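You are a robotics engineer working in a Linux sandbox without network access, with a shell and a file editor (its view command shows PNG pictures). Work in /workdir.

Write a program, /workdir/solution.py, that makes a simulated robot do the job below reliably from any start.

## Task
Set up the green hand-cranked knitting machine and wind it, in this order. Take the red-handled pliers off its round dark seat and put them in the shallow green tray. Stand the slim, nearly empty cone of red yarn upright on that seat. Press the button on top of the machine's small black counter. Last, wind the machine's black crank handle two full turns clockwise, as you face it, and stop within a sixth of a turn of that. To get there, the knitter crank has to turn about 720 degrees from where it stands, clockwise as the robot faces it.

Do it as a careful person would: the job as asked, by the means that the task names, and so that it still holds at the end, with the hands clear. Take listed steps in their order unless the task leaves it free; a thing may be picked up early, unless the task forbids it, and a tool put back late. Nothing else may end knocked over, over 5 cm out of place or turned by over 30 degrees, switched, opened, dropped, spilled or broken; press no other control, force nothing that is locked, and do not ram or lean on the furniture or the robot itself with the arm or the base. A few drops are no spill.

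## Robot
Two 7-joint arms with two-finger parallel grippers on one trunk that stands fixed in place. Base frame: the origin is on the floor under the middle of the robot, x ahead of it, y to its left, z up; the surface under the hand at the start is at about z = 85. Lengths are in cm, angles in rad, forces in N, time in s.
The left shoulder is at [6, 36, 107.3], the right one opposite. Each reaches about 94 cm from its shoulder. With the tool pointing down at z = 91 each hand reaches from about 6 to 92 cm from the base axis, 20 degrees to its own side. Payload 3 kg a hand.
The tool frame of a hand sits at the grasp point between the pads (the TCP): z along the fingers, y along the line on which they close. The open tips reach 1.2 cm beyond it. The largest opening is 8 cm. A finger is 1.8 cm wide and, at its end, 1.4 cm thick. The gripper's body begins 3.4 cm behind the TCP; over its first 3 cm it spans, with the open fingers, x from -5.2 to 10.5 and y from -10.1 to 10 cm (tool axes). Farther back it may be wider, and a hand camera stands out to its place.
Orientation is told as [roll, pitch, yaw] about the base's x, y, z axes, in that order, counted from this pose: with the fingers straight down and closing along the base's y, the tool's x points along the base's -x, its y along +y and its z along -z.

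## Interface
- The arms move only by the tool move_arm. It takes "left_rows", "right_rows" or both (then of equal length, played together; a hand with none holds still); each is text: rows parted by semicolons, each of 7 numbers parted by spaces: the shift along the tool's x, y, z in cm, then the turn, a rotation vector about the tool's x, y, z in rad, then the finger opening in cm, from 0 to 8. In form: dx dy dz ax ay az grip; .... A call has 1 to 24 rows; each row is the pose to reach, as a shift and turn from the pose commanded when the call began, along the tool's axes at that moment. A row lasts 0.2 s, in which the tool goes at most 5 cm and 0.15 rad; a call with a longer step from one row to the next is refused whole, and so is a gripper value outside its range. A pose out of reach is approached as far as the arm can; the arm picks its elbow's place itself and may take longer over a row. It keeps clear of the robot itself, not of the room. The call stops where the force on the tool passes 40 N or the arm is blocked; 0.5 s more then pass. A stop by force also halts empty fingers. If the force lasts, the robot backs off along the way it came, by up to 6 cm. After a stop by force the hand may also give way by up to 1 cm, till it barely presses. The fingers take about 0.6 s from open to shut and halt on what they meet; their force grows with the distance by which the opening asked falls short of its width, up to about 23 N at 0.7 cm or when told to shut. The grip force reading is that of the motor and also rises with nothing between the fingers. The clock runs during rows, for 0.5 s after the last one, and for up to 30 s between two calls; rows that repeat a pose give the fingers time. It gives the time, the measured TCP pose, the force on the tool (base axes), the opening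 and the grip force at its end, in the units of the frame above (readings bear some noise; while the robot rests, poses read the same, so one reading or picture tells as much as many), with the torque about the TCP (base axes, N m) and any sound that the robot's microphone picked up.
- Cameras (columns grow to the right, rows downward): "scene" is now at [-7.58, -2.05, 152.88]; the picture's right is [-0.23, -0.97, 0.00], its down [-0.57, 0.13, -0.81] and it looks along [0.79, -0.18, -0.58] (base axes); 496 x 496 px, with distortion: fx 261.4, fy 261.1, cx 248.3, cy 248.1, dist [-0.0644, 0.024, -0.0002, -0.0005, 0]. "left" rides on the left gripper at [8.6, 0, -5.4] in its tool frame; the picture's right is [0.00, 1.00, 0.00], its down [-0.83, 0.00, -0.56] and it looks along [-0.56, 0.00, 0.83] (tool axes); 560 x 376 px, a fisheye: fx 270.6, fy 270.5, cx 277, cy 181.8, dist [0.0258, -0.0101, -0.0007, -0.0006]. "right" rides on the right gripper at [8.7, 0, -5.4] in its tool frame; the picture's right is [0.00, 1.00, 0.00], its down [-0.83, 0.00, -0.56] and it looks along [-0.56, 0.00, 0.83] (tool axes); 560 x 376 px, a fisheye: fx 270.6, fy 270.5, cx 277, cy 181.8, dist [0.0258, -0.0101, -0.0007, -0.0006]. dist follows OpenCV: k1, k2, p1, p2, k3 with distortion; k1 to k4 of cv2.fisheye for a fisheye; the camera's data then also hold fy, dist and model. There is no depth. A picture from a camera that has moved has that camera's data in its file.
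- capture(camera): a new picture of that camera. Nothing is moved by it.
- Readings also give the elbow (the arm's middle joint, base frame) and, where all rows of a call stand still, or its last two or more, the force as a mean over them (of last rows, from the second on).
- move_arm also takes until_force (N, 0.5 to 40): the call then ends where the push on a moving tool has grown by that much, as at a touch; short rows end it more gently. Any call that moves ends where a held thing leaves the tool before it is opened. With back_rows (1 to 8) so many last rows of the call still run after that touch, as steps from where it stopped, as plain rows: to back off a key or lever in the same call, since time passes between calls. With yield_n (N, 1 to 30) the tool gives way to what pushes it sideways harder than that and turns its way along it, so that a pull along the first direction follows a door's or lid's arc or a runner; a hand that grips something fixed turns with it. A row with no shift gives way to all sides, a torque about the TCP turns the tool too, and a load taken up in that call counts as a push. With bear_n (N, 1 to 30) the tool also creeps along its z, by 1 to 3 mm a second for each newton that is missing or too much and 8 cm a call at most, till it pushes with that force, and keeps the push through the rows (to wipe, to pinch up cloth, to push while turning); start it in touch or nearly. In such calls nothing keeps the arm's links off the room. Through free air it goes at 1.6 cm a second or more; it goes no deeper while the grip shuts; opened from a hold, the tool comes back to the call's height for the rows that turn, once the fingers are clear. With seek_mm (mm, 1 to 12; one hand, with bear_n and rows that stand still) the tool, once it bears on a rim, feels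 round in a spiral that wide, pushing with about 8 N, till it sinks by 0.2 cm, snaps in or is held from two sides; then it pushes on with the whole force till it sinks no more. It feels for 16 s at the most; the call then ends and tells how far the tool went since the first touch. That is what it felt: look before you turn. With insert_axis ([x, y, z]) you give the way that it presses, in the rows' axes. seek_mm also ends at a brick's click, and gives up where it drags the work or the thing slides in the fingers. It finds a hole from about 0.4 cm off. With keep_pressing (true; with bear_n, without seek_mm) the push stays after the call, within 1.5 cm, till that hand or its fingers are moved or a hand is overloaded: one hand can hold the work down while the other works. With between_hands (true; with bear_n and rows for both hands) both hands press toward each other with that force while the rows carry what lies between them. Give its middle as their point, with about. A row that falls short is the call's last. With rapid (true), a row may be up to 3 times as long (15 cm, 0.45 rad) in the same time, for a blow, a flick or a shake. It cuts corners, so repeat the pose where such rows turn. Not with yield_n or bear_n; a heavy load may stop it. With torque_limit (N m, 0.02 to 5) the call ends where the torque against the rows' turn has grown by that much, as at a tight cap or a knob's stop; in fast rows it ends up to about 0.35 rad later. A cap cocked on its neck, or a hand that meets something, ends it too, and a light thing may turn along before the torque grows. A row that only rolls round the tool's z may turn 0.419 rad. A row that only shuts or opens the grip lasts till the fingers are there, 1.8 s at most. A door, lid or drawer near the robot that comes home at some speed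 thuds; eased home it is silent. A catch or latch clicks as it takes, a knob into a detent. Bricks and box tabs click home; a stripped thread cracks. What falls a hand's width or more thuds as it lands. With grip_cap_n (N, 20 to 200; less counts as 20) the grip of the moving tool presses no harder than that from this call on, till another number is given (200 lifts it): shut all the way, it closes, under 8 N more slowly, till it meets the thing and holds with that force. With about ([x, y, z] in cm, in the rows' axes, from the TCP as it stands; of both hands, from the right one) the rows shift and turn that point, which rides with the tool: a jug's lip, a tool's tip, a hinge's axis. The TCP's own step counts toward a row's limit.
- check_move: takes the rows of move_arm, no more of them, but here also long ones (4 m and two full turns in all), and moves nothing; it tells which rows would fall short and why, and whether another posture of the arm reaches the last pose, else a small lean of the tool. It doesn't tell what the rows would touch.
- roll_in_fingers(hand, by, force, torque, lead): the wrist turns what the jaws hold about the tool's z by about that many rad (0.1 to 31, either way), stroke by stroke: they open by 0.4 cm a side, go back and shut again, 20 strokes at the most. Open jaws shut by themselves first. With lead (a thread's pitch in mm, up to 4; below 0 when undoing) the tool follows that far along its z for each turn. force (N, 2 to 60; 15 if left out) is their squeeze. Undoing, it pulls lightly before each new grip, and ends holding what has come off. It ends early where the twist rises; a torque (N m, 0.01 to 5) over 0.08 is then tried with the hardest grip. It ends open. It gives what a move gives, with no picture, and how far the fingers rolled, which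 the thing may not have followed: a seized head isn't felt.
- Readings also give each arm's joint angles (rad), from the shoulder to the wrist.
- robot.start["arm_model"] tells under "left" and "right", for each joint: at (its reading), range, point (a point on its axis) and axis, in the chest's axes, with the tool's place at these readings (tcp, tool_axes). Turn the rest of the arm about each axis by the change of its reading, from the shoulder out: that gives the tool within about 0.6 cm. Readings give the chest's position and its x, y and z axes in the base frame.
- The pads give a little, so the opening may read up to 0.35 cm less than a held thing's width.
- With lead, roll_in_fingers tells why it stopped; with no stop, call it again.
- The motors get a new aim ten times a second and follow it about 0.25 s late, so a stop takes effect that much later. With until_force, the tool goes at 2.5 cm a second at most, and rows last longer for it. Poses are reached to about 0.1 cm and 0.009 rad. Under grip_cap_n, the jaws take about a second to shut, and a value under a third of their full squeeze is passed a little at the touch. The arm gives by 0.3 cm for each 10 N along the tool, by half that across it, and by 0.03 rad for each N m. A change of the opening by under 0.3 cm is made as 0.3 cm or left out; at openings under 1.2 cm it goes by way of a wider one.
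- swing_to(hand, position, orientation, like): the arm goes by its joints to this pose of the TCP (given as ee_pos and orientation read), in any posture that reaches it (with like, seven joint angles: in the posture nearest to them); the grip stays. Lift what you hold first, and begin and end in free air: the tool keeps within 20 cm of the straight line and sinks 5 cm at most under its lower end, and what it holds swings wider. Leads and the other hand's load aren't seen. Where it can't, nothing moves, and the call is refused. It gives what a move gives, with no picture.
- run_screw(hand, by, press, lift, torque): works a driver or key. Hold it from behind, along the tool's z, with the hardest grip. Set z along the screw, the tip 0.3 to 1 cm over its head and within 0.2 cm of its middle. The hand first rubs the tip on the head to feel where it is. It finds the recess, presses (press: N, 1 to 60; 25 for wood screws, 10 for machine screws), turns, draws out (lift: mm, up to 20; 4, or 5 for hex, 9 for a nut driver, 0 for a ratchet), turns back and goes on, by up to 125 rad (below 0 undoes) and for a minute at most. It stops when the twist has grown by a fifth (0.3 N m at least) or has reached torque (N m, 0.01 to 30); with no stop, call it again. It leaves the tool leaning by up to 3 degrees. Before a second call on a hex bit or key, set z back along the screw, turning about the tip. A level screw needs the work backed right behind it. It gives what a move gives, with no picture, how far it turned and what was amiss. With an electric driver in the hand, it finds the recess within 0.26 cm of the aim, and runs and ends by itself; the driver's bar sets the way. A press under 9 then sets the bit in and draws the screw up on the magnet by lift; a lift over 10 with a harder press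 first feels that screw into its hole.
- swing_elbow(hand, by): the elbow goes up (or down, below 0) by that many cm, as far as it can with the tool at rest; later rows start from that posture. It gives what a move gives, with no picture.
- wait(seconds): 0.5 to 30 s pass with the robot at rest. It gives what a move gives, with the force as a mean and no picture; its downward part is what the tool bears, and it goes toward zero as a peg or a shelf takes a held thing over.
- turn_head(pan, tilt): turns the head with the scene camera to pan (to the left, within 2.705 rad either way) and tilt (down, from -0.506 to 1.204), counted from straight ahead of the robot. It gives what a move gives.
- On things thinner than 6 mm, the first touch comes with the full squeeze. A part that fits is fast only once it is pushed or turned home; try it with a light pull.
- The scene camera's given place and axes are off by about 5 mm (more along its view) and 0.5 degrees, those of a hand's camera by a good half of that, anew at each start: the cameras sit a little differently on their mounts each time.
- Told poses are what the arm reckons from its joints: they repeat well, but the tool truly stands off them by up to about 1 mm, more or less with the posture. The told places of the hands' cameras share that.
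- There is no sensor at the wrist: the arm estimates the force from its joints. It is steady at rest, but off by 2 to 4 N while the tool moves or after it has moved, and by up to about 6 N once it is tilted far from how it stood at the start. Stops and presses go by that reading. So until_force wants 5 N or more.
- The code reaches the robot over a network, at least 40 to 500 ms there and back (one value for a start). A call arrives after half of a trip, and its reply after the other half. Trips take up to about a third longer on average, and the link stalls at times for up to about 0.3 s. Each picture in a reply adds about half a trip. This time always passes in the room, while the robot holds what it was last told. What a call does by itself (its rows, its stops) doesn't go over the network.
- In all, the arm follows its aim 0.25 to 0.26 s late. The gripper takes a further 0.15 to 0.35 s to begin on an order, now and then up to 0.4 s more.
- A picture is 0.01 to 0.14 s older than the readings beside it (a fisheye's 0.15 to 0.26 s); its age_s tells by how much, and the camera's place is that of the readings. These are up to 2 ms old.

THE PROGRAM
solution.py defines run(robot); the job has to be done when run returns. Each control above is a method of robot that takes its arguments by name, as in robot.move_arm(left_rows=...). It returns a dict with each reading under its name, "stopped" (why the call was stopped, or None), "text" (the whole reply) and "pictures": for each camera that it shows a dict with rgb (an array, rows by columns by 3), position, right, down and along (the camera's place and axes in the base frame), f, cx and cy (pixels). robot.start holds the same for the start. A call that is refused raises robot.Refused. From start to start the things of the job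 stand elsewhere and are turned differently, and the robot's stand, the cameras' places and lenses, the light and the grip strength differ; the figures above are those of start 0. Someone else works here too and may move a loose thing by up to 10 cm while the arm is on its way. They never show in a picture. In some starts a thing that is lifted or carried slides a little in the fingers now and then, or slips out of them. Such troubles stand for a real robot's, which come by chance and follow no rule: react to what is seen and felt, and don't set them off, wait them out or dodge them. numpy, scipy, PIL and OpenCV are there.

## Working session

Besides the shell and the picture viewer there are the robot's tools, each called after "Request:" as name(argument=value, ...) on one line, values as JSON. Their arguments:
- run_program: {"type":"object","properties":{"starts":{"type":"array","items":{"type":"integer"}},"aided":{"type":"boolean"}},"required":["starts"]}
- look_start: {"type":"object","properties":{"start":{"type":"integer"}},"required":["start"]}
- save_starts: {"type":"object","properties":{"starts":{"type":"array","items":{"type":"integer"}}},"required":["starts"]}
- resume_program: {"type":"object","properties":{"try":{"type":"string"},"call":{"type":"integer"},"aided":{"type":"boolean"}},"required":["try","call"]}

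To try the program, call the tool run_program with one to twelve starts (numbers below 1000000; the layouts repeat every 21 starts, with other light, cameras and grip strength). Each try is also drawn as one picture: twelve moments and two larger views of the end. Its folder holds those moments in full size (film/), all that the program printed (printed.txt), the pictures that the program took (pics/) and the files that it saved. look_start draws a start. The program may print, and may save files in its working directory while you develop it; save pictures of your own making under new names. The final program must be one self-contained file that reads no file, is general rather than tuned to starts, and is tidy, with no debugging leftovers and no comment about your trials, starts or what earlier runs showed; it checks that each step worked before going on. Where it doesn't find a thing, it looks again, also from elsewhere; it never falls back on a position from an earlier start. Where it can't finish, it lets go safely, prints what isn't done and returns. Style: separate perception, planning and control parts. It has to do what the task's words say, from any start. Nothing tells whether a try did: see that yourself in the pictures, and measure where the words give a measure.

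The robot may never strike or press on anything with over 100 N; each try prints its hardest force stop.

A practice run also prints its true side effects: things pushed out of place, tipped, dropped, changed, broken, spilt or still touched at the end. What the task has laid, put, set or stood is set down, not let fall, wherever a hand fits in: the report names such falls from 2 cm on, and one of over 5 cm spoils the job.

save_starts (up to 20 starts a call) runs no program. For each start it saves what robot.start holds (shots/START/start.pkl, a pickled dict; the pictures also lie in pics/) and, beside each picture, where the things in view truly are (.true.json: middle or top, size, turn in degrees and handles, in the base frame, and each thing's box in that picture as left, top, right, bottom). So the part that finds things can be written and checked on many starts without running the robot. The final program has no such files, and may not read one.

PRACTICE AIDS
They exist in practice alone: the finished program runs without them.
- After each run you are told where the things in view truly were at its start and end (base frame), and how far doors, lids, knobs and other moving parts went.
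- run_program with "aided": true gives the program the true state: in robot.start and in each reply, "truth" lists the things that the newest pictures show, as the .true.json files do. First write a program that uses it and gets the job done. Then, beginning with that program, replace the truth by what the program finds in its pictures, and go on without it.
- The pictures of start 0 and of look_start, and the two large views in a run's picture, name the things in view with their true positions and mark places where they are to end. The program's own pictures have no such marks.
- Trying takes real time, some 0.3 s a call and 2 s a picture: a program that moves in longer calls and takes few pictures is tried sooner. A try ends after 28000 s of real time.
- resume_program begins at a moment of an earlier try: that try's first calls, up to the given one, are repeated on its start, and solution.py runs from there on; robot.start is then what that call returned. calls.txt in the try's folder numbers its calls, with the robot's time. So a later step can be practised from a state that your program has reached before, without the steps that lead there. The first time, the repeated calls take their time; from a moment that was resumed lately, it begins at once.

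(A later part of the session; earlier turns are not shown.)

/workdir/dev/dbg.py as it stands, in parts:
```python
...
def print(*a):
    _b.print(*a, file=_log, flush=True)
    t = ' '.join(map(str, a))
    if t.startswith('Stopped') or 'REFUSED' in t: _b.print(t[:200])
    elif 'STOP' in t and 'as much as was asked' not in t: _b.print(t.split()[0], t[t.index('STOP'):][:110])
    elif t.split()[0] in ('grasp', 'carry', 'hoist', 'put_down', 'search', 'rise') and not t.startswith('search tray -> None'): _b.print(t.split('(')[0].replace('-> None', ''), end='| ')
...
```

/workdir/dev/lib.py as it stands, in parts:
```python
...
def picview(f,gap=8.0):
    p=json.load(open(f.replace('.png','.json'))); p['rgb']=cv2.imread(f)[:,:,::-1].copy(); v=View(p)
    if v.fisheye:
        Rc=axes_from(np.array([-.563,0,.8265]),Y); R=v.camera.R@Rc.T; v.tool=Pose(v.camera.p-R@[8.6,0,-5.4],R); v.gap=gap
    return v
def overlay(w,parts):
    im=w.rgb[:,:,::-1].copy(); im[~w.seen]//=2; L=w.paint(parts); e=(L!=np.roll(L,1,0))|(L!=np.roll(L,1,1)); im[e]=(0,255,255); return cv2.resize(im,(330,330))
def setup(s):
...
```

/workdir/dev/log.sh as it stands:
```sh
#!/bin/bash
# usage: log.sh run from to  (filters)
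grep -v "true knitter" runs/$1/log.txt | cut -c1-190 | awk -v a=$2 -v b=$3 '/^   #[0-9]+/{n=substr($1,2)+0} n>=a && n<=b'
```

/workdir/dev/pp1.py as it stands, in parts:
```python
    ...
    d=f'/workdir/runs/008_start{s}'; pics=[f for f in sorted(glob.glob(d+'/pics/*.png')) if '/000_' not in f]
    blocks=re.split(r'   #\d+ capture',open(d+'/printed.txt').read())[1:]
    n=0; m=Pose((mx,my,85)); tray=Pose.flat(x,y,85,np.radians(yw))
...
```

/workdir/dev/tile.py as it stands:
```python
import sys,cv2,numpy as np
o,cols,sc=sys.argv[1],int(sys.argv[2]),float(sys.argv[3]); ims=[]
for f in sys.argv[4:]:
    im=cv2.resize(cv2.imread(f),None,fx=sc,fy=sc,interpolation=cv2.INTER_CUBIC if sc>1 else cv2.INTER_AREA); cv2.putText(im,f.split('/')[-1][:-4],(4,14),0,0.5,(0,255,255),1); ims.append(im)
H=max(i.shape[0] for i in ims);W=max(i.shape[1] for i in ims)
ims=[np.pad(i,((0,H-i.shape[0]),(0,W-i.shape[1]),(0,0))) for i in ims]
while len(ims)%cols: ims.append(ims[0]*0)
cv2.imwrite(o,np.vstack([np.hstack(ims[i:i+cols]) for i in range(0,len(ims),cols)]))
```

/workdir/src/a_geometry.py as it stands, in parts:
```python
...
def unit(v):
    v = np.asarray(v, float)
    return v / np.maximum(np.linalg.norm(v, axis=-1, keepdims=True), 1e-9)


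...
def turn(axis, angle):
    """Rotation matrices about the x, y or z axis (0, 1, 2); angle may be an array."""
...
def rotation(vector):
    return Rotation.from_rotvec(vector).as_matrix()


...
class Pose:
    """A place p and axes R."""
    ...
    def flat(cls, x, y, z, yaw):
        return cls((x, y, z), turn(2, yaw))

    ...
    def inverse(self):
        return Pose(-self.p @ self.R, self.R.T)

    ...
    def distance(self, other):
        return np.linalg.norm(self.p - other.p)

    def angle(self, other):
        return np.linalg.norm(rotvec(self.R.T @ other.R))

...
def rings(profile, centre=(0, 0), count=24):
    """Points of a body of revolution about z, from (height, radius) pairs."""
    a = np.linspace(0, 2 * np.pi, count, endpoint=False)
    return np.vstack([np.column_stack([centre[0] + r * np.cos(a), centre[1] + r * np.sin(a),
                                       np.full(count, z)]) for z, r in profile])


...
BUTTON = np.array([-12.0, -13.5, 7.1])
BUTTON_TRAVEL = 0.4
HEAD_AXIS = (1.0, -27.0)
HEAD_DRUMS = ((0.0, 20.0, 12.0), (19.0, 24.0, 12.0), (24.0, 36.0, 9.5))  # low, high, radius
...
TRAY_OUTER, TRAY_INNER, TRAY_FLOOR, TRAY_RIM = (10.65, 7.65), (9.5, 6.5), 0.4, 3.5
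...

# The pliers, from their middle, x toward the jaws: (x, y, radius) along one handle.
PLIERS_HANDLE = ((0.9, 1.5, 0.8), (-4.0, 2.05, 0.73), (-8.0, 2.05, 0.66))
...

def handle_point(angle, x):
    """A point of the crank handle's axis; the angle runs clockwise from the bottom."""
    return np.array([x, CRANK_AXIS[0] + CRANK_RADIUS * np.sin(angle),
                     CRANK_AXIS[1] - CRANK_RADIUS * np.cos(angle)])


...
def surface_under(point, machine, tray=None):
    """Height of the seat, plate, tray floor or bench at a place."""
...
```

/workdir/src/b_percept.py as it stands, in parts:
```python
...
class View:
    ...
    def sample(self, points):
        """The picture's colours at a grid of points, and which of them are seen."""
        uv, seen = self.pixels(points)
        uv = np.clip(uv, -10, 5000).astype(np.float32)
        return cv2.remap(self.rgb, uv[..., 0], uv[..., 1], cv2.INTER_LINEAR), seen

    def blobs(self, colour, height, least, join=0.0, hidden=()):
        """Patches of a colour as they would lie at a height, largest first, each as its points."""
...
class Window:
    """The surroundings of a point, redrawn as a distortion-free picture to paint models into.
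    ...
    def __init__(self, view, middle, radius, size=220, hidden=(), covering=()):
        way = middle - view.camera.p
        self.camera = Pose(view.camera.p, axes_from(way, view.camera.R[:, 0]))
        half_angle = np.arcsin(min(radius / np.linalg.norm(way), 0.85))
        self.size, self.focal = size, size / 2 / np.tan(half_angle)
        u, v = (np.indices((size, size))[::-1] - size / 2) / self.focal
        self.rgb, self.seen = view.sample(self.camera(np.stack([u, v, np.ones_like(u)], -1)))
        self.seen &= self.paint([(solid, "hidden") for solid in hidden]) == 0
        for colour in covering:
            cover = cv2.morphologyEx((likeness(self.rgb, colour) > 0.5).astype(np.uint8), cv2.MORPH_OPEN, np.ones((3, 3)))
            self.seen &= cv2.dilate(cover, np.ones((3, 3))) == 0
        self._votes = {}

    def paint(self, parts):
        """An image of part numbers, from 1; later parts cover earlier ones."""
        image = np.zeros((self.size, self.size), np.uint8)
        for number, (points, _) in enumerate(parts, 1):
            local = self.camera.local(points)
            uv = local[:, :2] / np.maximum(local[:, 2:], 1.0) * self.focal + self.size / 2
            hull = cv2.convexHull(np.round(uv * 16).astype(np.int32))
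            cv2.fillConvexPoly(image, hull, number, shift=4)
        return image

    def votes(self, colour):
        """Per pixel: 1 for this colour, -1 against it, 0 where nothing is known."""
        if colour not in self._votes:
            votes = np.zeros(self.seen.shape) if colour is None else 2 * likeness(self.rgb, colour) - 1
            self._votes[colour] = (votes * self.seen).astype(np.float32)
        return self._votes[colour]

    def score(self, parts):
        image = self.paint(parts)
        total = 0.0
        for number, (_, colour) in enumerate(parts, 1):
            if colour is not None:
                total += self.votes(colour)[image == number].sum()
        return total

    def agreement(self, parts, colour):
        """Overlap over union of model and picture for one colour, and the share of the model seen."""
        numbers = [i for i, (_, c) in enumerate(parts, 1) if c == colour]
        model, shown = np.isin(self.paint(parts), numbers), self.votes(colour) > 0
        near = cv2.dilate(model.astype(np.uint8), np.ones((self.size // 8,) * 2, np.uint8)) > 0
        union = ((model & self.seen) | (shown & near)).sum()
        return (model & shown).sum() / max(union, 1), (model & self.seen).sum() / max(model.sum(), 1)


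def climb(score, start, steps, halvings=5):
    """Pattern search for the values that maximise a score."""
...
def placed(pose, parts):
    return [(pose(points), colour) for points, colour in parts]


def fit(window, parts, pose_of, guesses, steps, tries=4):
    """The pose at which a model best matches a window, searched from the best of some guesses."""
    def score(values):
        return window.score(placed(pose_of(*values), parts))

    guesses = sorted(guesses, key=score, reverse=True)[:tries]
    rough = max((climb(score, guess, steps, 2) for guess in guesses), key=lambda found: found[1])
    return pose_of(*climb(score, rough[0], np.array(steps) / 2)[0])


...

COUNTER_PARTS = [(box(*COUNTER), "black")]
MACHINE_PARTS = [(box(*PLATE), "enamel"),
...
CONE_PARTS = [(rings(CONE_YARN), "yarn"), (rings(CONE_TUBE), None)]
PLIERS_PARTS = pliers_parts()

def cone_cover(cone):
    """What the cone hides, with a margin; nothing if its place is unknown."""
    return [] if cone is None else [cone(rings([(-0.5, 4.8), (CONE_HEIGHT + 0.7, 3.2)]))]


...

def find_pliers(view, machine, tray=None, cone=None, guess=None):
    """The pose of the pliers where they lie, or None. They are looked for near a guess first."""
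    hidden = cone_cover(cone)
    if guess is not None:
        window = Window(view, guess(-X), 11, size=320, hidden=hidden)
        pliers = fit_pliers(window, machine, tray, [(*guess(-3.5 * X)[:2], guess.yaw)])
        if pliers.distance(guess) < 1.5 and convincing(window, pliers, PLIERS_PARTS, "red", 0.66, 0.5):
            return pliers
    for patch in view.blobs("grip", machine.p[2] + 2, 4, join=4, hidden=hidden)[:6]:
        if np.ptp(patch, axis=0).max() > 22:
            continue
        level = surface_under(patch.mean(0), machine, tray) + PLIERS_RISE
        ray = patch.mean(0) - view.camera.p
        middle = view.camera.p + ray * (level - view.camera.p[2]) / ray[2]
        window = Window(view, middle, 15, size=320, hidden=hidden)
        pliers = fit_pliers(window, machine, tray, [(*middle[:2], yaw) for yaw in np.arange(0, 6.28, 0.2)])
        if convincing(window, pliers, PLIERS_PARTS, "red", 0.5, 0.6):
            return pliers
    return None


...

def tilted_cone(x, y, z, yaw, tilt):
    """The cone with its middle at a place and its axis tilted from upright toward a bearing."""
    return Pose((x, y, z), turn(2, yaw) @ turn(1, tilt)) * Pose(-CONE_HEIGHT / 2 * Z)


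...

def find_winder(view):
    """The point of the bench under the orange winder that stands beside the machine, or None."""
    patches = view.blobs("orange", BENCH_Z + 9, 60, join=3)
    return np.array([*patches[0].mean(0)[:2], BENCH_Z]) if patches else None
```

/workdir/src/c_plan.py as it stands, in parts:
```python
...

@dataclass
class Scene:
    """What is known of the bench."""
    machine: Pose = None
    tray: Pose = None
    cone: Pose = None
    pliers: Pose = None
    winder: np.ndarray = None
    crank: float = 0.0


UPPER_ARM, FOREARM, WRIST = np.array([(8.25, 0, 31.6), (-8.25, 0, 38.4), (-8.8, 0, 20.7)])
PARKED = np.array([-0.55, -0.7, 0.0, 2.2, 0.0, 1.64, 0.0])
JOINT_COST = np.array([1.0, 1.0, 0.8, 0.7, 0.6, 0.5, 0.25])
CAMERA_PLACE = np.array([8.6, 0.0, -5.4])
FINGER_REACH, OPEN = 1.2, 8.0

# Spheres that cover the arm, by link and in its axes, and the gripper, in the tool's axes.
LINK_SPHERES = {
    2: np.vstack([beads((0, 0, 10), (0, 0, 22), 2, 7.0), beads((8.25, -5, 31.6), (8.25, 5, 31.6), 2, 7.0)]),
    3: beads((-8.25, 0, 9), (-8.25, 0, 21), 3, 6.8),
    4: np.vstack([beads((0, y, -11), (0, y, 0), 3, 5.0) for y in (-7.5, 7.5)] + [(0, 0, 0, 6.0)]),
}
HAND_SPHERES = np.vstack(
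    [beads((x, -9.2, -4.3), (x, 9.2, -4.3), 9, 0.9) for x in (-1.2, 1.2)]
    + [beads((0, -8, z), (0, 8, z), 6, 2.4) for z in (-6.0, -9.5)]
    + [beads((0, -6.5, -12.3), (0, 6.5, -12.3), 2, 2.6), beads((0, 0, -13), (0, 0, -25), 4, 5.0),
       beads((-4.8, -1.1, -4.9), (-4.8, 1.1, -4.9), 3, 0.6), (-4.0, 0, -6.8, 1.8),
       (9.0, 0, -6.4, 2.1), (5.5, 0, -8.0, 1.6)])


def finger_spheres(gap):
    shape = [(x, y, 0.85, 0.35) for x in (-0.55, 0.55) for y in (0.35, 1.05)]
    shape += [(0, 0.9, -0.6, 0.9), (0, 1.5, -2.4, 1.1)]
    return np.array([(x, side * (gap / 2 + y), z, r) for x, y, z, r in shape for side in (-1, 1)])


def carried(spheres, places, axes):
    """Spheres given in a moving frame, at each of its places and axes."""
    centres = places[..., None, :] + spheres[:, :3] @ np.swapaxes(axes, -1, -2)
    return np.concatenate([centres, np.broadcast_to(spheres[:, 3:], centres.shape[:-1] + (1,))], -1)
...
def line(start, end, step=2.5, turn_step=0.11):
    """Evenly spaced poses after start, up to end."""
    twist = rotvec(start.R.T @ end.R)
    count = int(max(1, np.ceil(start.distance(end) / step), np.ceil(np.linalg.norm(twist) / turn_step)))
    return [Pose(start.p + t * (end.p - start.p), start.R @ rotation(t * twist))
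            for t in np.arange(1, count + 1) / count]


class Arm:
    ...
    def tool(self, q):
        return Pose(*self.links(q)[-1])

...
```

```bash
cd /workdir && dev/log.sh 009_start18 44 66
```

```text
   #44 move_arm l n=2 t=76.4 p=[45.8, 25.72, 98.15] o=[0.002, 0.522, -2.382] F=[2.2, -1.1, -2.2] gap=8.0/0.0
let_go left pliers -> None (0.0s)
   #45 capture left
      true pliers [48.4, 27.2, 86.2] 44.0 1
      true passed sample tray [47.9, 26.6, 86.7] -163.0 0
spot pliers [48.03 27.82 86.2 ] yaw 44 up 1.00
tray_unmoved  -> True (0.0s)
best_plan  0 -> ('left', array([-0.15, -0.12,  0.99,  2.42, -2.  ,  0.92, -0.65]), [], 3) (1.6s)
   #46 swing_to l n=1 t=80.2 p=[49.03, 16.78, 100.8] o=[-0.216, 0.942, -2.86] F=[1.9, -1.3, -3.5] gap=8.0/0.1 q=[-0.2  -0.27  0.8   2.6  -1.24  0.71 -1.14] d=0.01
   #47 swing_to l n=1 t=82.0 p=[51.18, 0.8, 108.6] o=[0.005, 1.447, -3.134] F=[2.9, -0.7, -2.6] gap=8.0/0.0 q=[-0.12 -0.11  0.96  2.42 -2.    0.93 -0.65] d=0.03
   #48 move_arm l n=1 t=82.8 p=[51.3, 0.96, 108.63] o=[0.0, 1.456, 3.138] F=[1.8, -0.8, -2.4] gap=8.0/0.0
   #49 capture left
spot cone [60.96  0.04 85.  ] yaw 0 up 1.00
   #50 move_arm l n=5 t=84.8 p=[54.43, 0.06, 99.65] o=[0.009, 1.45, -3.132] F=[2.2, 0.7, -2.3] gap=8.0/0.0
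   #51 capture left
spot cone [60.82  0.09 85.  ] yaw 0 up 1.00
   #52 move_arm l n=14 t=88.4 p=[60.82, 0.09, 97.42] o=[0.01, 1.45, -3.131] F=[2.1, 0.1, -3.1] gap=8.0/0.0
   #53 move_arm l n=2 t=90.3 p=[60.83, 0.09, 97.42] o=[0.014, 1.45, -3.128] F=[2.1, -0.2, -3.4] gap=5.6/28.2
grasp left cone  -> True (0.1s)
   #54 move_arm l n=3 t=91.6 p=[60.91, 0.14, 101.47] o=[0.014, 1.45, -3.126] F=[1.8, 1.1, -2.2] gap=5.66/1.1
   #55 move_arm l n=13 t=94.1 p=[76.51, -0.61, 101.8] o=[-0.082, 1.358, -3.08] F=[2.5, -0.7, -0.8] gap=4.83/28.5 STOP stopped in row 10 (left hand): the force on the tool passed its limit at
carry left cone  -> False (0.1s)
   #56 move_arm l n=2 t=95.2 p=[76.47, -0.54, 101.82] o=[-0.075, 1.363, -3.072] F=[1.8, -0.9, -1.7] gap=4.83/28.2 STOP stopped in row 2 (left hand): the force on the tool changed by as much 
   #57 move_arm l n=22 t=96.5 p=[76.48, -0.58, 101.81] o=[-0.084, 1.361, -3.08] F=[1.5, 0.2, -1.8] gap=4.83/27.8 STOP stopped in row 3 (left hand): the force on the tool changed by as much a
put_down left cone  -> None (0.0s)
   #58 move_arm l n=2 t=97.9 p=[76.49, -0.58, 101.81] o=[-0.085, 1.361, -3.082] F=[1.7, -0.2, -2.3] gap=8.0/0.1
   #59 move_arm l n=9 t=100.3 p=[66.72, -1.95, 113.88] o=[-0.089, 1.361, -3.086] F=[2.8, -0.2, -2.8] gap=8.0/0.0
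let_go left cone -> None (0.0s)
   #60 capture left
      true nearly empty cone [80.2, 0.5, 90.1] 82.0 95
spot cone [75.32 -0.45 90.99] yaw -170 up -0.09
best_plan  1 -> None (0.1s)
   #61 swing_to l n=1 t=102.4 p=[67.43, 0.16, 107.75] o=[-0.215, 0.93, 2.807] F=[0.7, -0.2, 0.5] gap=8.0/0.0 q=[-0.2   0.37  0.82  1.9  -1.6   0.57 -1.62] d=0.02
   #62 swing_to l n=1 t=103.9 p=[69.53, 2.56, 110.28] o=[0.0, 0.922, 2.654] F=[-0.7, -0.1, -1.2] gap=8.0/0.0 q=[-0.25  0.37  0.68  1.91 -1.23  0.07 -2.15] d=0.01
   #63 capture left
spot cone [73.27 -0.87 90.99] yaw -170 up -0.09
search cone -> None (0.3s)
best_plan  2 -> None (0.1s)
   #64 swing_to l n=1 t=105.5 p=[67.58, 2.22, 110.33] o=[-0.002, 0.923, 2.637] F=[-1.2, -1.0, -0.4] gap=8.0/0.0 q=[-0.3   0.33  0.73  1.96 -1.29  0.06 -2.09] d=0.02
   #65 capture left
spot cone [73.74 -0.63 90.99] yaw -172 up -0.09
search cone -> None (0.4s)
best_plan  3 -> None (0.1s)
   #66 swing_to l n=1 t=107.2 p=[68.0, 2.45, 110.3] o=[0.0, 0.922, 2.648] F=[-0.2, -1.0, -0.7] gap=8.0/0.0 q=[-0.3   0.34  0.73  1.95 -1.29  0.07 -2.09] d=0.04
```

```bash
cd /workdir && ls runs/009_start31/pics/*.png | head -16 | xargs -n1 basename | tr '\n' ' '; echo; ls runs/009_start32/pics/*.png | head -16| xargs -n1 basename | tr '\n' ' '; echo; ls runs/009_start18/pics/*.png | head -20| xargs -n1 basename | tr '\n' ' '
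```

```text
000_left.png 000_right.png 000_scene.png 007_scene.png 009_left.png 013_left.png 018_left.png 021_left.png 032_left.png 036_left.png 040_left.png 045_left.png 048_left.png 053_left.png 057_left.png 061_left.png 
000_left.png 000_right.png 000_scene.png 008_scene.png 010_left.png 014_left.png 018_left.png 020_left.png 033_left.png 036_left.png 038_left.png 040_left.png 044_left.png 046_left.png 049_left.png 051_left.png 
000_left.png 000_right.png 000_scene.png 007_scene.png 010_left.png 014_left.png 021_left.png 023_left.png 032_left.png 039_left.png 041_left.png 048_left.png 057_left.png 062_left.png 064_left.png 076_left.png 079_left.png 081_left.png 084_left.png 086_left.png 
```

```bash
cd /workdir && A=runs/009_start31/pics; B=runs/009_start32/pics; C=runs/009_start18/pics; python dev/tile.py /tmp/a.png 3 0.9 $A/021_left.png $A/032_left.png $A/036_left.png $B/033_left.png $B/038_left.png $B/040_left.png $C/064_left.png $C/076_left.png $C/079_left.png
```

```text
(no output)
```

View /tmp/a.png

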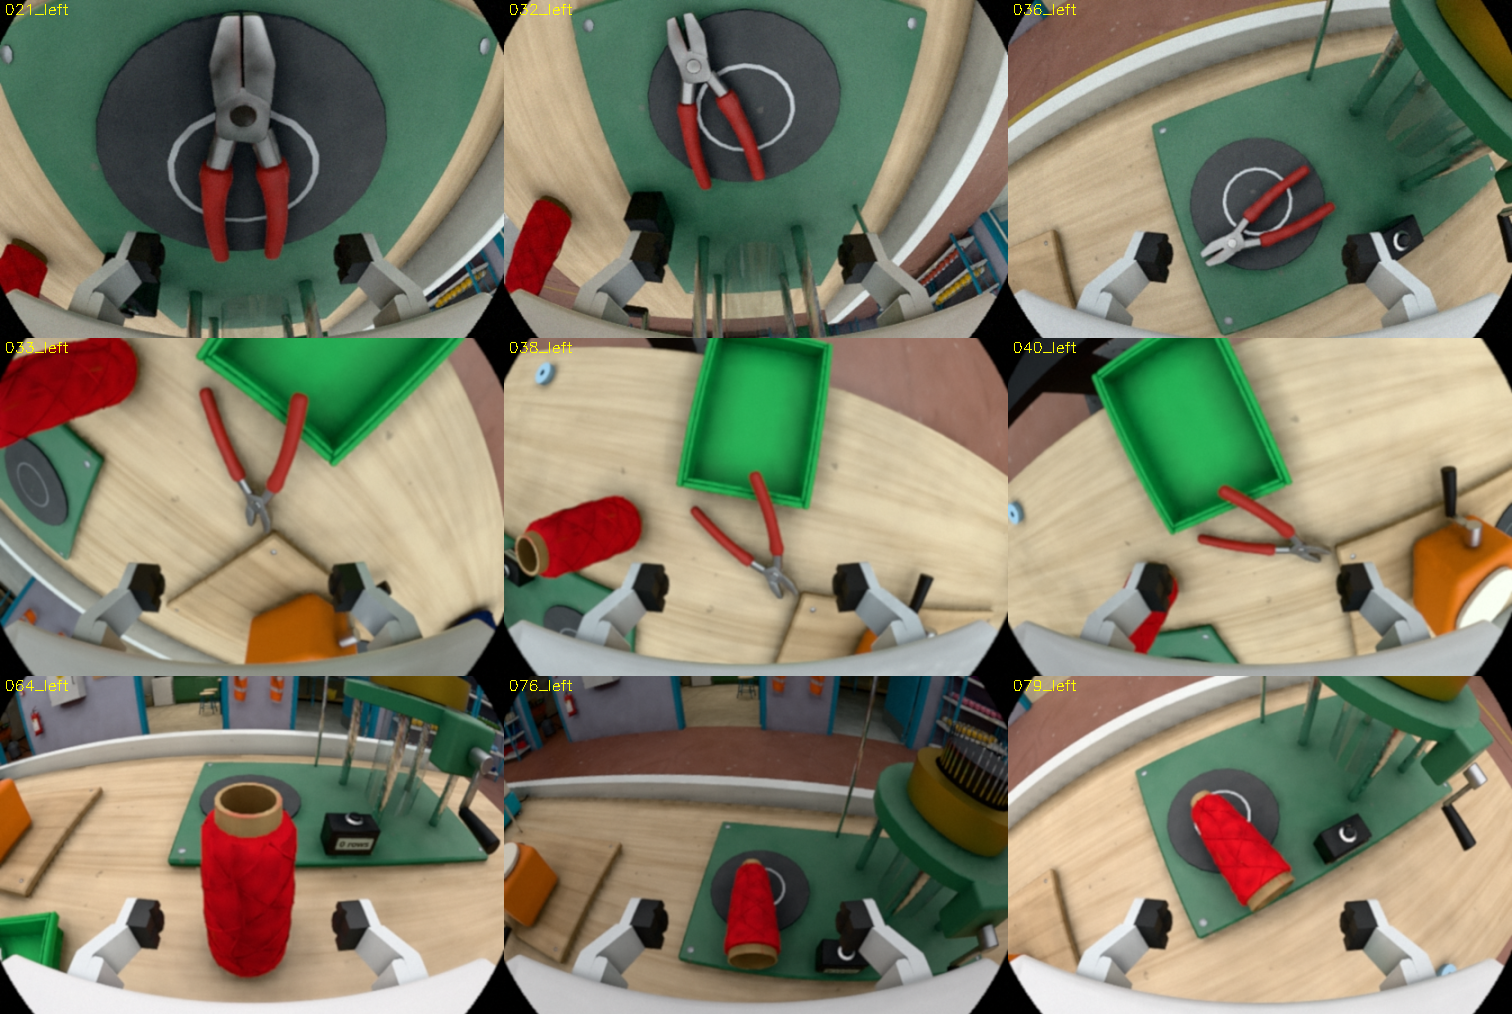

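```bash
cd /workdir && cat > /tmp/m.py <<'E'
exec(open('dev/lib.py').read())
ims=[]
for f,pose in (('runs/009_start31/pics/021_left.png',Pose.flat(81.06,4.84,87.9,np.radians(90))),('runs/009_start31/pics/032_left.png',Pose.flat(78.6,5.2,87.9,np.radians(100)))):
    v=picview(f)
    xs,ys=np.meshgrid(np.arange(-11,11,0.025),np.arange(5,-5,-0.025))
    im,_=v.sample(pose(np.stack([xs,ys,0*xs+0.15],-1))); im=im[:,:,::-1].copy()
    for x in range(-10,11,1): cv2.line(im,(int((x+11)*40),0),(int((x+11)*40),12 if x%5 else 400),(0,255,255),1)
    for y in range(-4,5): cv2.line(im,(0,int((5-y)*40)),(12 if y else 880,int((5-y)*40)),(0,255,255),1)
    ims.append(im)
cv2.imwrite('/tmp/a.png',np.vstack(ims))
E
python /tmp/m.py; grep -n "left the tool" -B2 -A12 runs/009_start26/log.txt | cut -c1-170 | head -40
```

```text
38-grasp right pliers  -> True (0.1s)
39-   #26 move_arm r n=6 t=45.3 p=[82.34, -5.65, 97.91] o=[-0.068, -0.206, 0.937] F=[-0.1, -0.2, -4.5] gap=4.88/33.0
40:   #27 move_arm r n=24 t=49.4 p=[58.44, 18.44, 97.79] o=[-0.073, -0.201, 1.897] F=[1.3, 1.0, -1.4] gap=2.9/0.0 STOP stopped in row 18 (right hand): the held thing left
41-carry right pliers  -> False (0.1s)
42-   #28 move_arm r n=11 t=54.6 p=[58.46, 18.42, 87.93] o=[-0.071, -0.203, 1.896] F=[0.3, 0.6, -0.8] gap=0.0/21.0 STOP stopped in row 11 (right hand): the force on the t
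43-   #29 move_arm r n=13 t=55.9 p=[58.47, 18.42, 87.94] o=[-0.073, -0.202, 1.895] F=[1.0, 0.5, -0.5] gap=0.0/21.1 STOP stopped in row 3 (right hand): the force on the to
44-put_down right pliers  -> None (0.0s)
45-   #30 move_arm r n=2 t=57.7 p=[58.45, 18.42, 87.94] o=[-0.073, -0.202, 1.895] F=[0.3, 1.0, -0.9] gap=6.17/0.0
46-   #31 move_arm r n=6 t=59.7 p=[58.41, 17.14, 99.78] o=[-0.073, -0.202, 1.895] F=[-1.1, 0.7, -0.8] gap=6.17/0.1
47-   #32 move_arm r n=2 t=61.3 p=[58.42, 17.13, 99.77] o=[-0.073, -0.202, 1.895] F=[-1.0, 0.4, -0.3] gap=7.96/0.0
48-let_go right pliers -> None (0.0s)
49-   #33 capture right
50-      true pliers [60.4, 18.6, 85.8] -77.0 1
51-spot pliers [60.98 19.22 85.8 ] yaw -77 up 1.00
52-best_plan  1 -> ('right', array([ 0.98,  0.92, -0.37,  0.93,  0.3 ,  1.34, -1.13]), [], 3) (1.8s)
```

View /tmp/a.png

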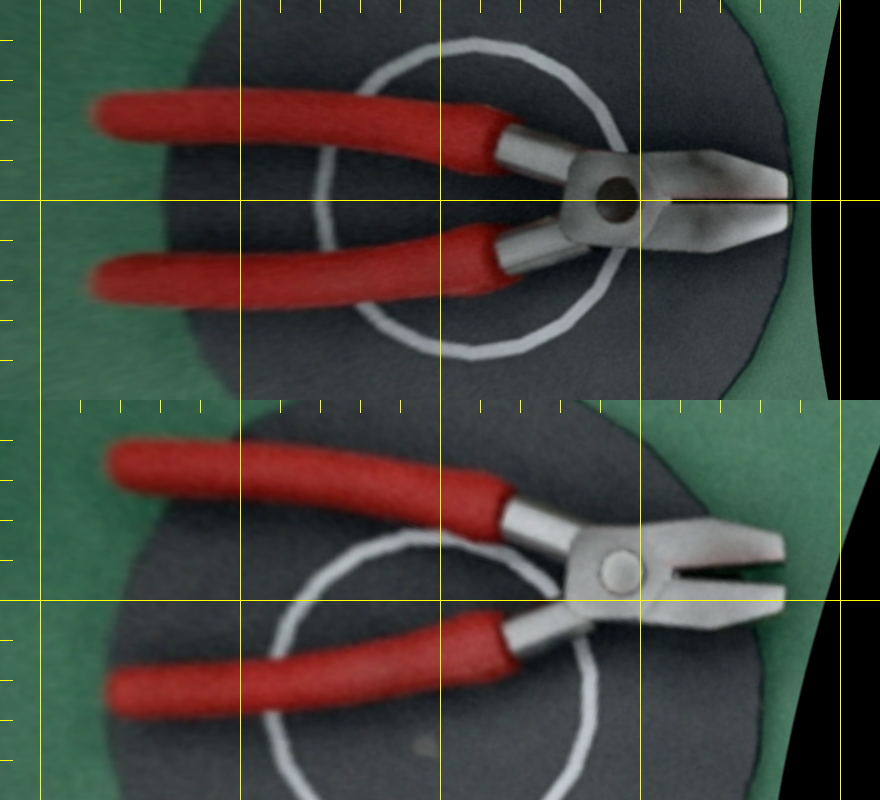

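```bash
cd /workdir && mkdir -p old/v9 && cp src/*.py old/v9/ && python - <<'E'
import re
def sub(f,a,b,n=1):
    s=open(f).read(); assert s.count(a)>=1,(f,a); open(f,'w').write(s.replace(a,b) if n==0 else s.replace(a,b,n))
def between(f,a,b,new):
    s=open(f).read(); i=s.index(a); j=s.index(b,i); open(f,'w').write(s[:i]+new+s[j:])
A='src/a_geometry.py'; B='src/b_percept.py'
sub(A,"BUTTON_TRAVEL = 0.4\n","")
between(A,"# The pliers, from their middle","def handle_point",'''# The pliers, from their middle, x toward the jaws. They are two halves on a pin.
PLIERS_HANDLE = ((0.9, 1.5, 0.8), (-4.0, 2.05, 0.73), (-8.0, 2.05, 0.66))  # x, y, radius
PLIERS_HEAD = ((3.2, 1.2), (7.0, 1.2), (8.65, 0.65))  # x, half width
PLIERS_PIN = 4.45
PLIERS_RISE = 0.8  # of their middle over what they lie on


def pliers_half(side, spread):
    """The pose of the half whose handle lies to a side (1 or -1), with the handles spread by an angle."""
    return Pose(PLIERS_PIN * X, turn(2, -side * spread / 2)) * Pose(-PLIERS_PIN * X)


''')
between(B,"    def paint(self, parts):","    def votes(",'''    def paint(self, parts):
        """An image of colour numbers, from 1, and those colours; later parts cover earlier ones."""
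        image, colours = np.zeros((self.size, self.size), np.uint8), list(dict.fromkeys(c for _, c in parts))
        for points, colour in parts:
            local = self.camera.local(points)
            uv = local[:, :2] / np.maximum(local[:, 2:], 1.0) * self.focal + self.size / 2
            hull = cv2.convexHull(np.round(uv * 16).astype(np.int32))
            cv2.fillConvexPoly(image, hull, colours.index(colour) + 1, shift=4)
        return image, colours

''')
sub(B,'''self.paint([(solid, "hidden") for solid in hidden]) == 0''','''self.paint([(solid, None) for solid in hidden])[0] == 0''')
between(B,"    def score(self, parts):","        near = cv2.dilate(model",'''    def score(self, parts):
        image, colours = self.paint(parts)
        return sum(self.votes(colour)[image == number].sum() for number, colour in enumerate(colours, 1))

    def agreement(self, parts, colour):
        """Overlap over union of model and picture for one colour, and the share of the model seen."""
        image, colours = self.paint(parts)
        model, shown = image == colours.index(colour) + 1, self.votes(colour) > 0
''')
between(B,"def fit(window","COUNTER_PARTS =",'''def maximise(score, guesses, steps, tries=4):
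    """The values that score highest, searched from the best of some guesses."""
    guesses = sorted(guesses, key=score, reverse=True)[:tries]
    rough = max((climb(score, guess, steps, 2) for guess in guesses), key=lambda found: found[1])
    return climb(score, rough[0], np.array(steps) / 2)[0]


def fit(window, parts, pose_of, guesses, steps, tries=4):
    """The pose at which a rigid model best matches a window."""
    return pose_of(*maximise(lambda values: window.score(placed(pose_of(*values), parts)), guesses, steps, tries))


def convincing(window, pose, parts, colour, overlap, share=0.35):
    found, seen = window.agreement(placed(pose, parts), colour)
    return found > overlap and seen > share


def pliers_half_parts(side):
    ball = rings([(-0.9, 0.45), (-0.5, 0.87), (0, 1), (0.5, 0.87), (0.9, 0.45)], count=8)
    knots = [ball * r + (x, side * y, 0) for x, y, r in PLIERS_HANDLE]
    jaw = np.array([(x, -side * y, z) for x, w in PLIERS_HEAD for y in (0, w) for z in (-0.4, 0.4)])
    return [(jaw, "steel")] + [(np.vstack(pair), "red") for pair in zip(knots, knots[1:])]


def pliers_parts(spread):
    return [part for side, parts in PLIERS_HALVES.items() for part in placed(pliers_half(side, spread), parts)]


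''')
sub(B,"PLIERS_PARTS = pliers_parts()","PLIERS_HALVES = {side: pliers_half_parts(side) for side in (1, -1)}")
between(B,"def find_pliers(","def tilted_cone",'''@dataclass
class Sighting:
    """The pliers' pose and spread as fitted to a window."""
    window: Window
    pose: Pose
    spread: float

    def convinces(self, overlap, window=None):
        return convincing(window or self.window, self.pose, pliers_parts(self.spread), "red", overlap, 0.5)


def find_pliers(view, machine, tray=None, cone=None, guess=None):
    """A sighting of the pliers, taken to lie level, or None. They are looked for near a guess first."""
    hidden = cone_cover(cone)
    if guess is not None:
        window = Window(view, guess(-X), 12, size=320, hidden=hidden)
        found = fit_level_pliers(window, machine, tray, guess(-3.5 * X), [guess.yaw])
        if found.pose.distance(guess) < 1.5 and found.convinces(0.66):
            return found
    for patch in view.blobs("grip", machine.p[2] + 2, 4, join=8, hidden=hidden)[:6]:
        if np.ptp(patch, axis=0).max() > 24:
            continue
        level = surface_under(patch.mean(0), machine, tray) + PLIERS_RISE
        ray = patch.mean(0) - view.camera.p
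        middle = view.camera.p + ray * (level - view.camera.p[2]) / ray[2]
        window = Window(view, middle, 15, size=320, hidden=hidden)
        found = fit_level_pliers(window, machine, tray, middle, np.arange(0, 6.28, 0.2))
        if found.convinces(0.4):
            return found
    return None


def fit_level_pliers(window, machine, tray, handles, yaws):
    """Pliers that lie on the bench, plate, seat or tray, with their handles' middle near a point."""
    def pose_of(x, y, yaw):
        return Pose.flat(x, y, level, yaw) * Pose(3.5 * X)

    def score(values):
        return window.score(placed(pose_of(*values[:3]), pliers_parts(abs(values[3]))))

    level = surface_under(handles, machine, tray) + PLIERS_RISE
    rough = maximise(score, [(*handles[:2], yaw, spread) for yaw in yaws for spread in (0, 0.2, 0.45, 0.7)],
                     (0.8, 0.8, 0.1, 0.08), 6)
    level = surface_under(pose_of(*rough[:3])(X), machine, tray) + PLIERS_RISE
    *values, spread = maximise(score, [rough], (0.3, 0.3, 0.03, 0.03))
    return Sighting(window, pose_of(*values), abs(spread))


def surely_level(sighting, machine, tray):
    """Whether pliers lie well on the machine's plate or inside the tray, where nothing can prop them up."""
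    outline = sighting.pose(np.vstack([points for points, _ in pliers_parts(sighting.spread)]))
    if tray is not None and (off := (np.abs(tray.local(outline)[:, :2]) - TRAY_INNER).max(1)).min() < 3:
        return off.max() < 0 and sighting.convinces(0.66)
    on_plate = all(surface_under(sighting.pose(x * X), machine) > machine.p[2] for x in (-2, 4))
    by_counter = (np.abs(machine.local(outline) - BUTTON)[:, :2] < (3, 4.5)).all(1).any()
    return on_plate and not by_counter and sighting.convinces(0.66)


def fit_leaning_pliers(sightings, known=None):
    """The pliers' pose in space from windows seen from different places, as a sighting for the first."""
    windows, best = [sighting.window for sighting in sightings], None
    for start in sightings[:2] if known is None else [known]:
        handles = start.pose * Pose(-3.5 * X)

        def pose_of(values):
            return handles * Pose(values[:3], rotation(values[3:6])) * Pose(3.5 * X)

        def score(values):
            parts = placed(pose_of(values), pliers_parts(abs(values[6])))
            return sum(window.score(parts) for window in windows)

        rising = handles.R.T @ unit(start.window.camera.p - handles.p)
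        guesses = [(*rise * rising, roll, pitch, 0, start.spread) for rise in (0, 1.2, 2.4, 3.6)
                   for roll in (0, -0.4, 0.4) for pitch in (0, -0.25, 0.25)]
        values = maximise(score, guesses, (0.6, 0.6, 0.6, 0.15, 0.08, 0.06, 0.06), 3)
        if best is None or score(values) > best[0]:
            best = score(values), Sighting(windows[0], pose_of(values), abs(values[6]))
    return best[1]


''')
between(B,"def find_winder","@@@",'') if False else None
sub(B,"def find_winder",'''def find_held_cone(view, guess):
    """The pose of the cone between the fingers, where it may have slid or tipped from a guess, or None."""
    window, in_hand = Window(view, guess(11 * Z), 8, size=260), view.tool.inverse() * guess

    def pose_of(x, z, tip):
        return view.tool * Pose((x, 0, z), turn(1, tip)) * in_hand

    guesses = [(*(-slide * (turn(1, tip) @ in_hand.R[:, 2])[::2]), tip)
               for slide in (0, 1, 2, 3, 4) for tip in np.arange(-0.6, 0.61, 0.15)]
    cone = fit(window, CONE_PARTS, pose_of, guesses, (0.4, 0.4, 0.06))
    return cone if convincing(window, cone, CONE_PARTS, "yarn", 0.85, 0.3) else None


def find_winder''')
E
sed -i 's/L=w.paint(parts);/L=w.paint(parts)[0];/' dev/lib.py
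cat > /tmp/m.py <<'E'
exec(open('dev/lib.py').read())
ims=[]
for run,m,tray,cone,fs in (('009_start32',Pose.flat(86.26,24.79,85,.02),Pose.flat(41.83,45.94,85,.07),None,['033','038','040','044']),('009_start3',Pose.flat(95.8,25.3,85,0),Pose.flat(72.8,49.9,85,.087),None,['049','057','062','064']),('009_start31',Pose.flat(81.06,4.8,85,0),None,None,['032','036','040','045'])):
    S=[]
    for f in fs:
        v=picview(f'runs/{run}/pics/{f}_left.png'); t=time.time(); s=find_pliers(v,m,tray,cone)
        if s is None: print(run,f,None); ims.append(np.zeros((330,330,3),np.uint8)); continue
        print(run,f,s.pose.p,round(np.degrees(s.pose.yaw)),round(s.spread,2),np.array(s.window.agreement(placed(s.pose,pliers_parts(s.spread)),'red')),surely_level(s,m,tray),round(time.time()-t,1)); S.insert(0,s)
        if len(S)>1:
            t=time.time(); s=fit_leaning_pliers(S[:3]); print('    free',s.pose.p,np.degrees(Rotation.from_matrix(s.pose.R).as_euler('xyz')),round(s.spread,2),np.array([w.window.agreement(placed(s.pose,pliers_parts(s.spread)),'red')[0] for w in S[:3]]),round(time.time()-t,1))
        ims.append(overlay(s.window,placed(s.pose,pliers_parts(s.spread))))
cv2.imwrite('/tmp/a.png',np.vstack([np.hstack(ims[i:i+4]) for i in range(0,len(ims),4)]))
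E
python /tmp/m.py
```

```text
009_start32 033 None
009_start32 038 None
009_start32 040 [58.48 50.08 85.8 ] 46 0.21 [0.77 1.  ] False 0.2
009_start32 044 None
009_start3 049 [81.94 40.48 85.8 ] -179 0.01 [0.82 1.  ] False 0.2
009_start3 057 [82.06 40.39 85.8 ] -179 0.01 [0.82 1.  ] False 0.1
    free [82.07 40.38 85.16] [  -8.6    -2.72 -178.81] 0.02 [0.86 0.85] 0.4
009_start3 062 [82.48 40.52 85.8 ] -179 0.0 [0.79 1.  ] False 0.2
    free [82.22 40.46 85.48] [  -3.59   -4.58 -178.77] 0.01 [0.77 0.83 0.83] 0.5
009_start3 064 [82.46 40.65 85.8 ] -178 0.01 [0.74 1.  ] False 0.2
    free [82.48 40.49 85.13] [  -3.31   -1.58 -178.68] 0.02 [0.73 0.8  0.79] 0.5
009_start31 032 [78.    5.01 87.9 ] 101 0.15 [0.88 1.  ] True 0.2
009_start31 036 [77.77  5.39 87.9 ] 100 0.14 [0.91 1.  ] True 0.2
    free [77.85  5.09 87.5 ] [ 0.81 -3.29 99.99] 0.15 [0.89 0.87] 0.4
009_start31 040 [77.78  5.22 87.9 ] 99 0.14 [0.91 1.  ] True 0.2
    free [77.86  5.18 87.61] [ -0.84  -3.57 100.12] 0.15 [0.9  0.88 0.86] 0.5
009_start31 045 [78.07  5.04 87.9 ] 100 0.14 [0.89 1.  ] True 0.2
    free [77.91  5.16 87.51] [-4.3  -3.44 99.88] 0.14 [0.8  0.9  0.86] 0.5
```

View /tmp/a.png

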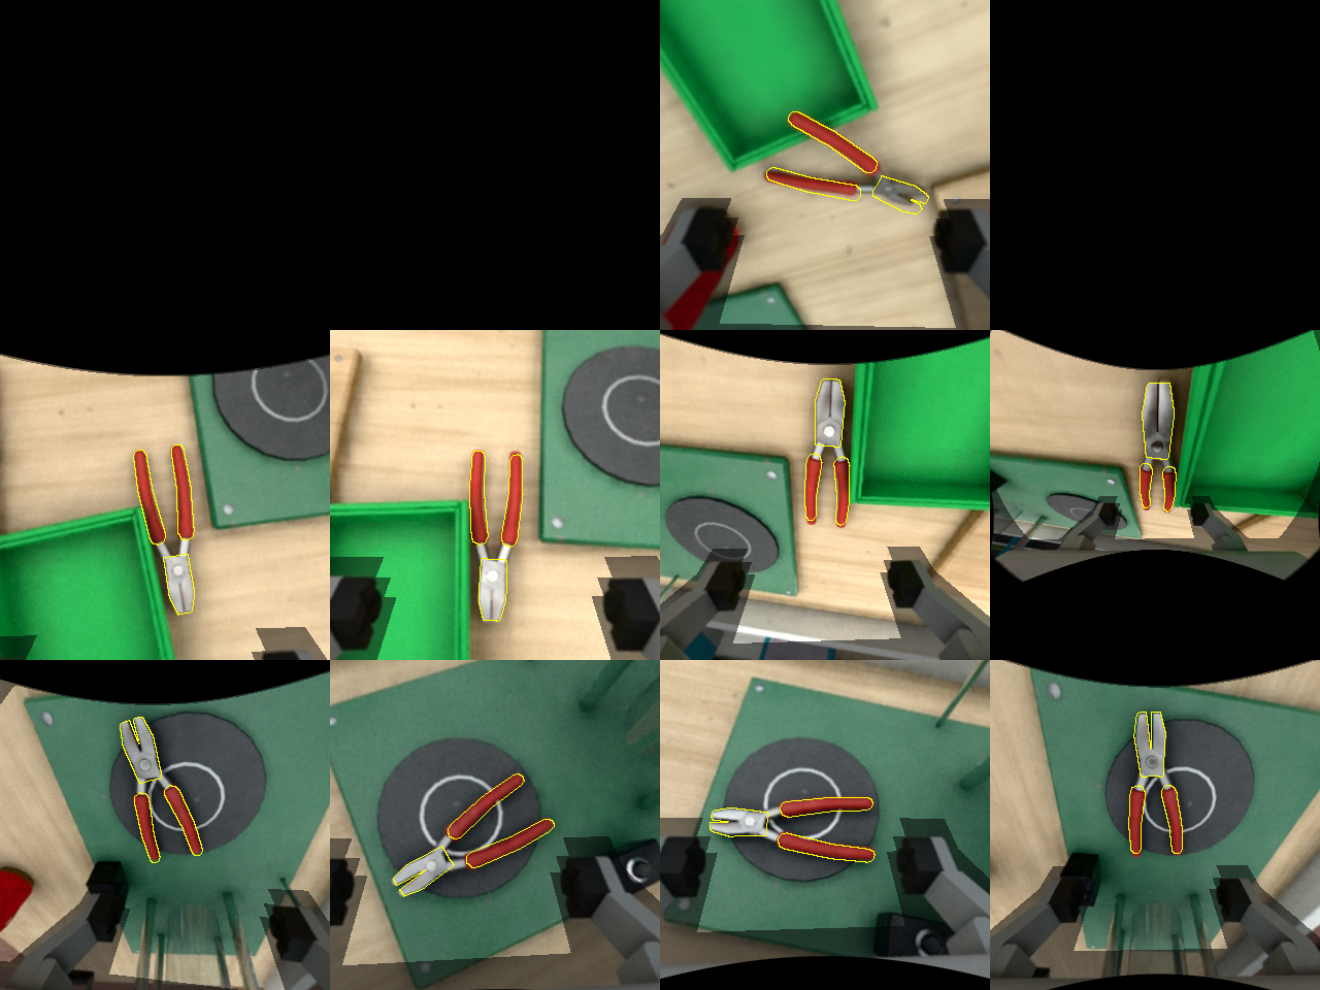

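```bash
cd /workdir && cat > dev/cal.py <<'E'
exec(open('dev/lib.py').read())
import re
D=[]
for run in ['009_start%d'%s for s in (19,21,23,26,27,29,30,31,32)]:
    L=open(f'runs/{run}/log.txt').read().split('\n'); pics=sorted(glob.glob(f'runs/{run}/pics/*.png'))[3:]; k=-1; G=[]
    m=None
    for l in L:
        if re.match(r'   #\d+ capture',l): k+=1
        if l.startswith('spot pliers [') and 'scene' not in pics[k]:
            x,y,z=map(float,l[l.index('[')+1:l.index(']')].split()); yaw=float(l.split('yaw')[1].split()[0])
            G.append((picview(pics[k]),Pose.flat(x,y,z,np.radians(yaw))))
        if l.startswith('grasp'): break
    D.append([(Window(v,p(-X),12,size=320),p) for v,p in G][-3:])
def setshape(q):
    global PLIERS_HALVES
    ball = rings([(-0.9, 0.45), (-0.5, 0.87), (0, 1), (0.5, 0.87), (0.9, 0.45)], count=8)
    H=[(q[0],q[1],q[2],0),(q[3],q[4],q[5],q[12]),(-4.5,q[6],q[7],q[13]),(q[8],q[9],q[10],q[11])]
    for side in (1,-1):
        knots=[ball*r+(x,side*y,z) for x,y,r,z in H]
        jaw=np.array([(x,-side*y,z+q[16]) for x,w in ((q[14],1.2),(7,1.2),(q[15],.65)) for y in (0,w) for z in (-q[17],q[17])])
        PLIERS_HALVES[side]=[(jaw,'steel')]+[(np.vstack(p),'red') for p in zip(knots,knots[1:])]
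q=np.array([0.9,1.5,0.8,-1,1.75,0.73,2.05,0.7,-8,2.05,0.62,0,0,0,3.2,8.65,0,.4])
for it in range(3):
    setshape(q); P=pliers_parts(0)
    W=[(w,fit(w,P,lambda x,y,yaw:Pose.flat(x,y,p.p[2],yaw),[(*p.p[:2],p.yaw)],(.2,.2,.02))) for G in D for w,p in G]
    def sc(q):
        setshape(q); P=pliers_parts(0); return sum(w.score(placed(p,P))/w.score(placed(p,P0)) for w,p in W)
    P0=P; st=np.full(len(q),.08); st[0]=0
    q,t=climb(sc,q,st,3); print(q,t/len(W))
setshape(q)
for G in D:
    S=[Sighting(w,p,0) for w,p in G][::-1]
    for sub in (S,S[1:]):
        s=fit_leaning_pliers(sub); print(s.pose.p-S[0].pose.p,np.degrees(Rotation.from_matrix(s.pose.R).as_euler('xyz'))[:2],round(s.spread,2),end=' | ')
    print()
E
python dev/cal.py
```

```text
[ 0.9   1.48  0.88 -1.22  1.83  0.73  2.09  0.66 -8.04  2.03  0.64 -0.24 -0.16  0.    1.98  8.65  0.    0.4 ] 1.0335406
[ 0.9   1.48  0.88 -1.22  1.83  0.73  2.09  0.66 -8.04  2.03  0.64 -0.24 -0.16  0.    1.98  8.65  0.    0.4 ] 1.0
[ 0.9   1.48  0.88 -1.22  1.83  0.73  2.09  0.66 -8.04  2.03  0.64 -0.24 -0.16  0.    1.98  8.65  0.    0.4 ] 1.0
[-0.35 -0.12  0.56] [-0.53 -5.01] 0.0 | [-0.42 -0.13  0.78] [-0.26 -5.73] 0.0 | 
[ 0.11  0.08 -0.45] [-2.15 -0.01] 0.0 | [ 0.11  0.08 -0.38] [-1.34 -0.86] 0.0 | 
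[0.12 0.06 0.46] [ 8.59 -0.1 ] 0.0 | [ 0.2  -0.12  0.56] [-11.1   0. ] 0.0 | 
[-0.13 -0.1   0.14] [ 1.61 -1.72] 0.0 | [-0.24 -0.15  0.28] [ 0.9  -2.15] 0.0 | 
[ 0.05 -0.04  0.65] [-2.69 -2.  ] 0.0 | [ 0.03 -0.03  0.71] [-3.23 -2.43] 0.0 | 
[-0.07  0.18 -0.46] [-5.2 -1.7] 0.02 | [-0.17  0.63 -0.53] [-5.38 -3.29] 0.02 | 
[0.07 0.19 0.18] [0.81 0.14] 0.01 | [0.08 0.18 0.11] [ 3.04 -0.57] 0.01 | 
[ 0.01 -0.06 -0.71] [ 6.36 -2.86] 0.03 | [-0.02 -0.05 -0.64] [ 6.72 -3.  ] 0.04 | 
[ 0.03 -0.23  0.05] [4.3  0.44] 0.0 | [ 0.02 -0.3   0.03] [ 2.15 -0.57] 0.0 | 
```

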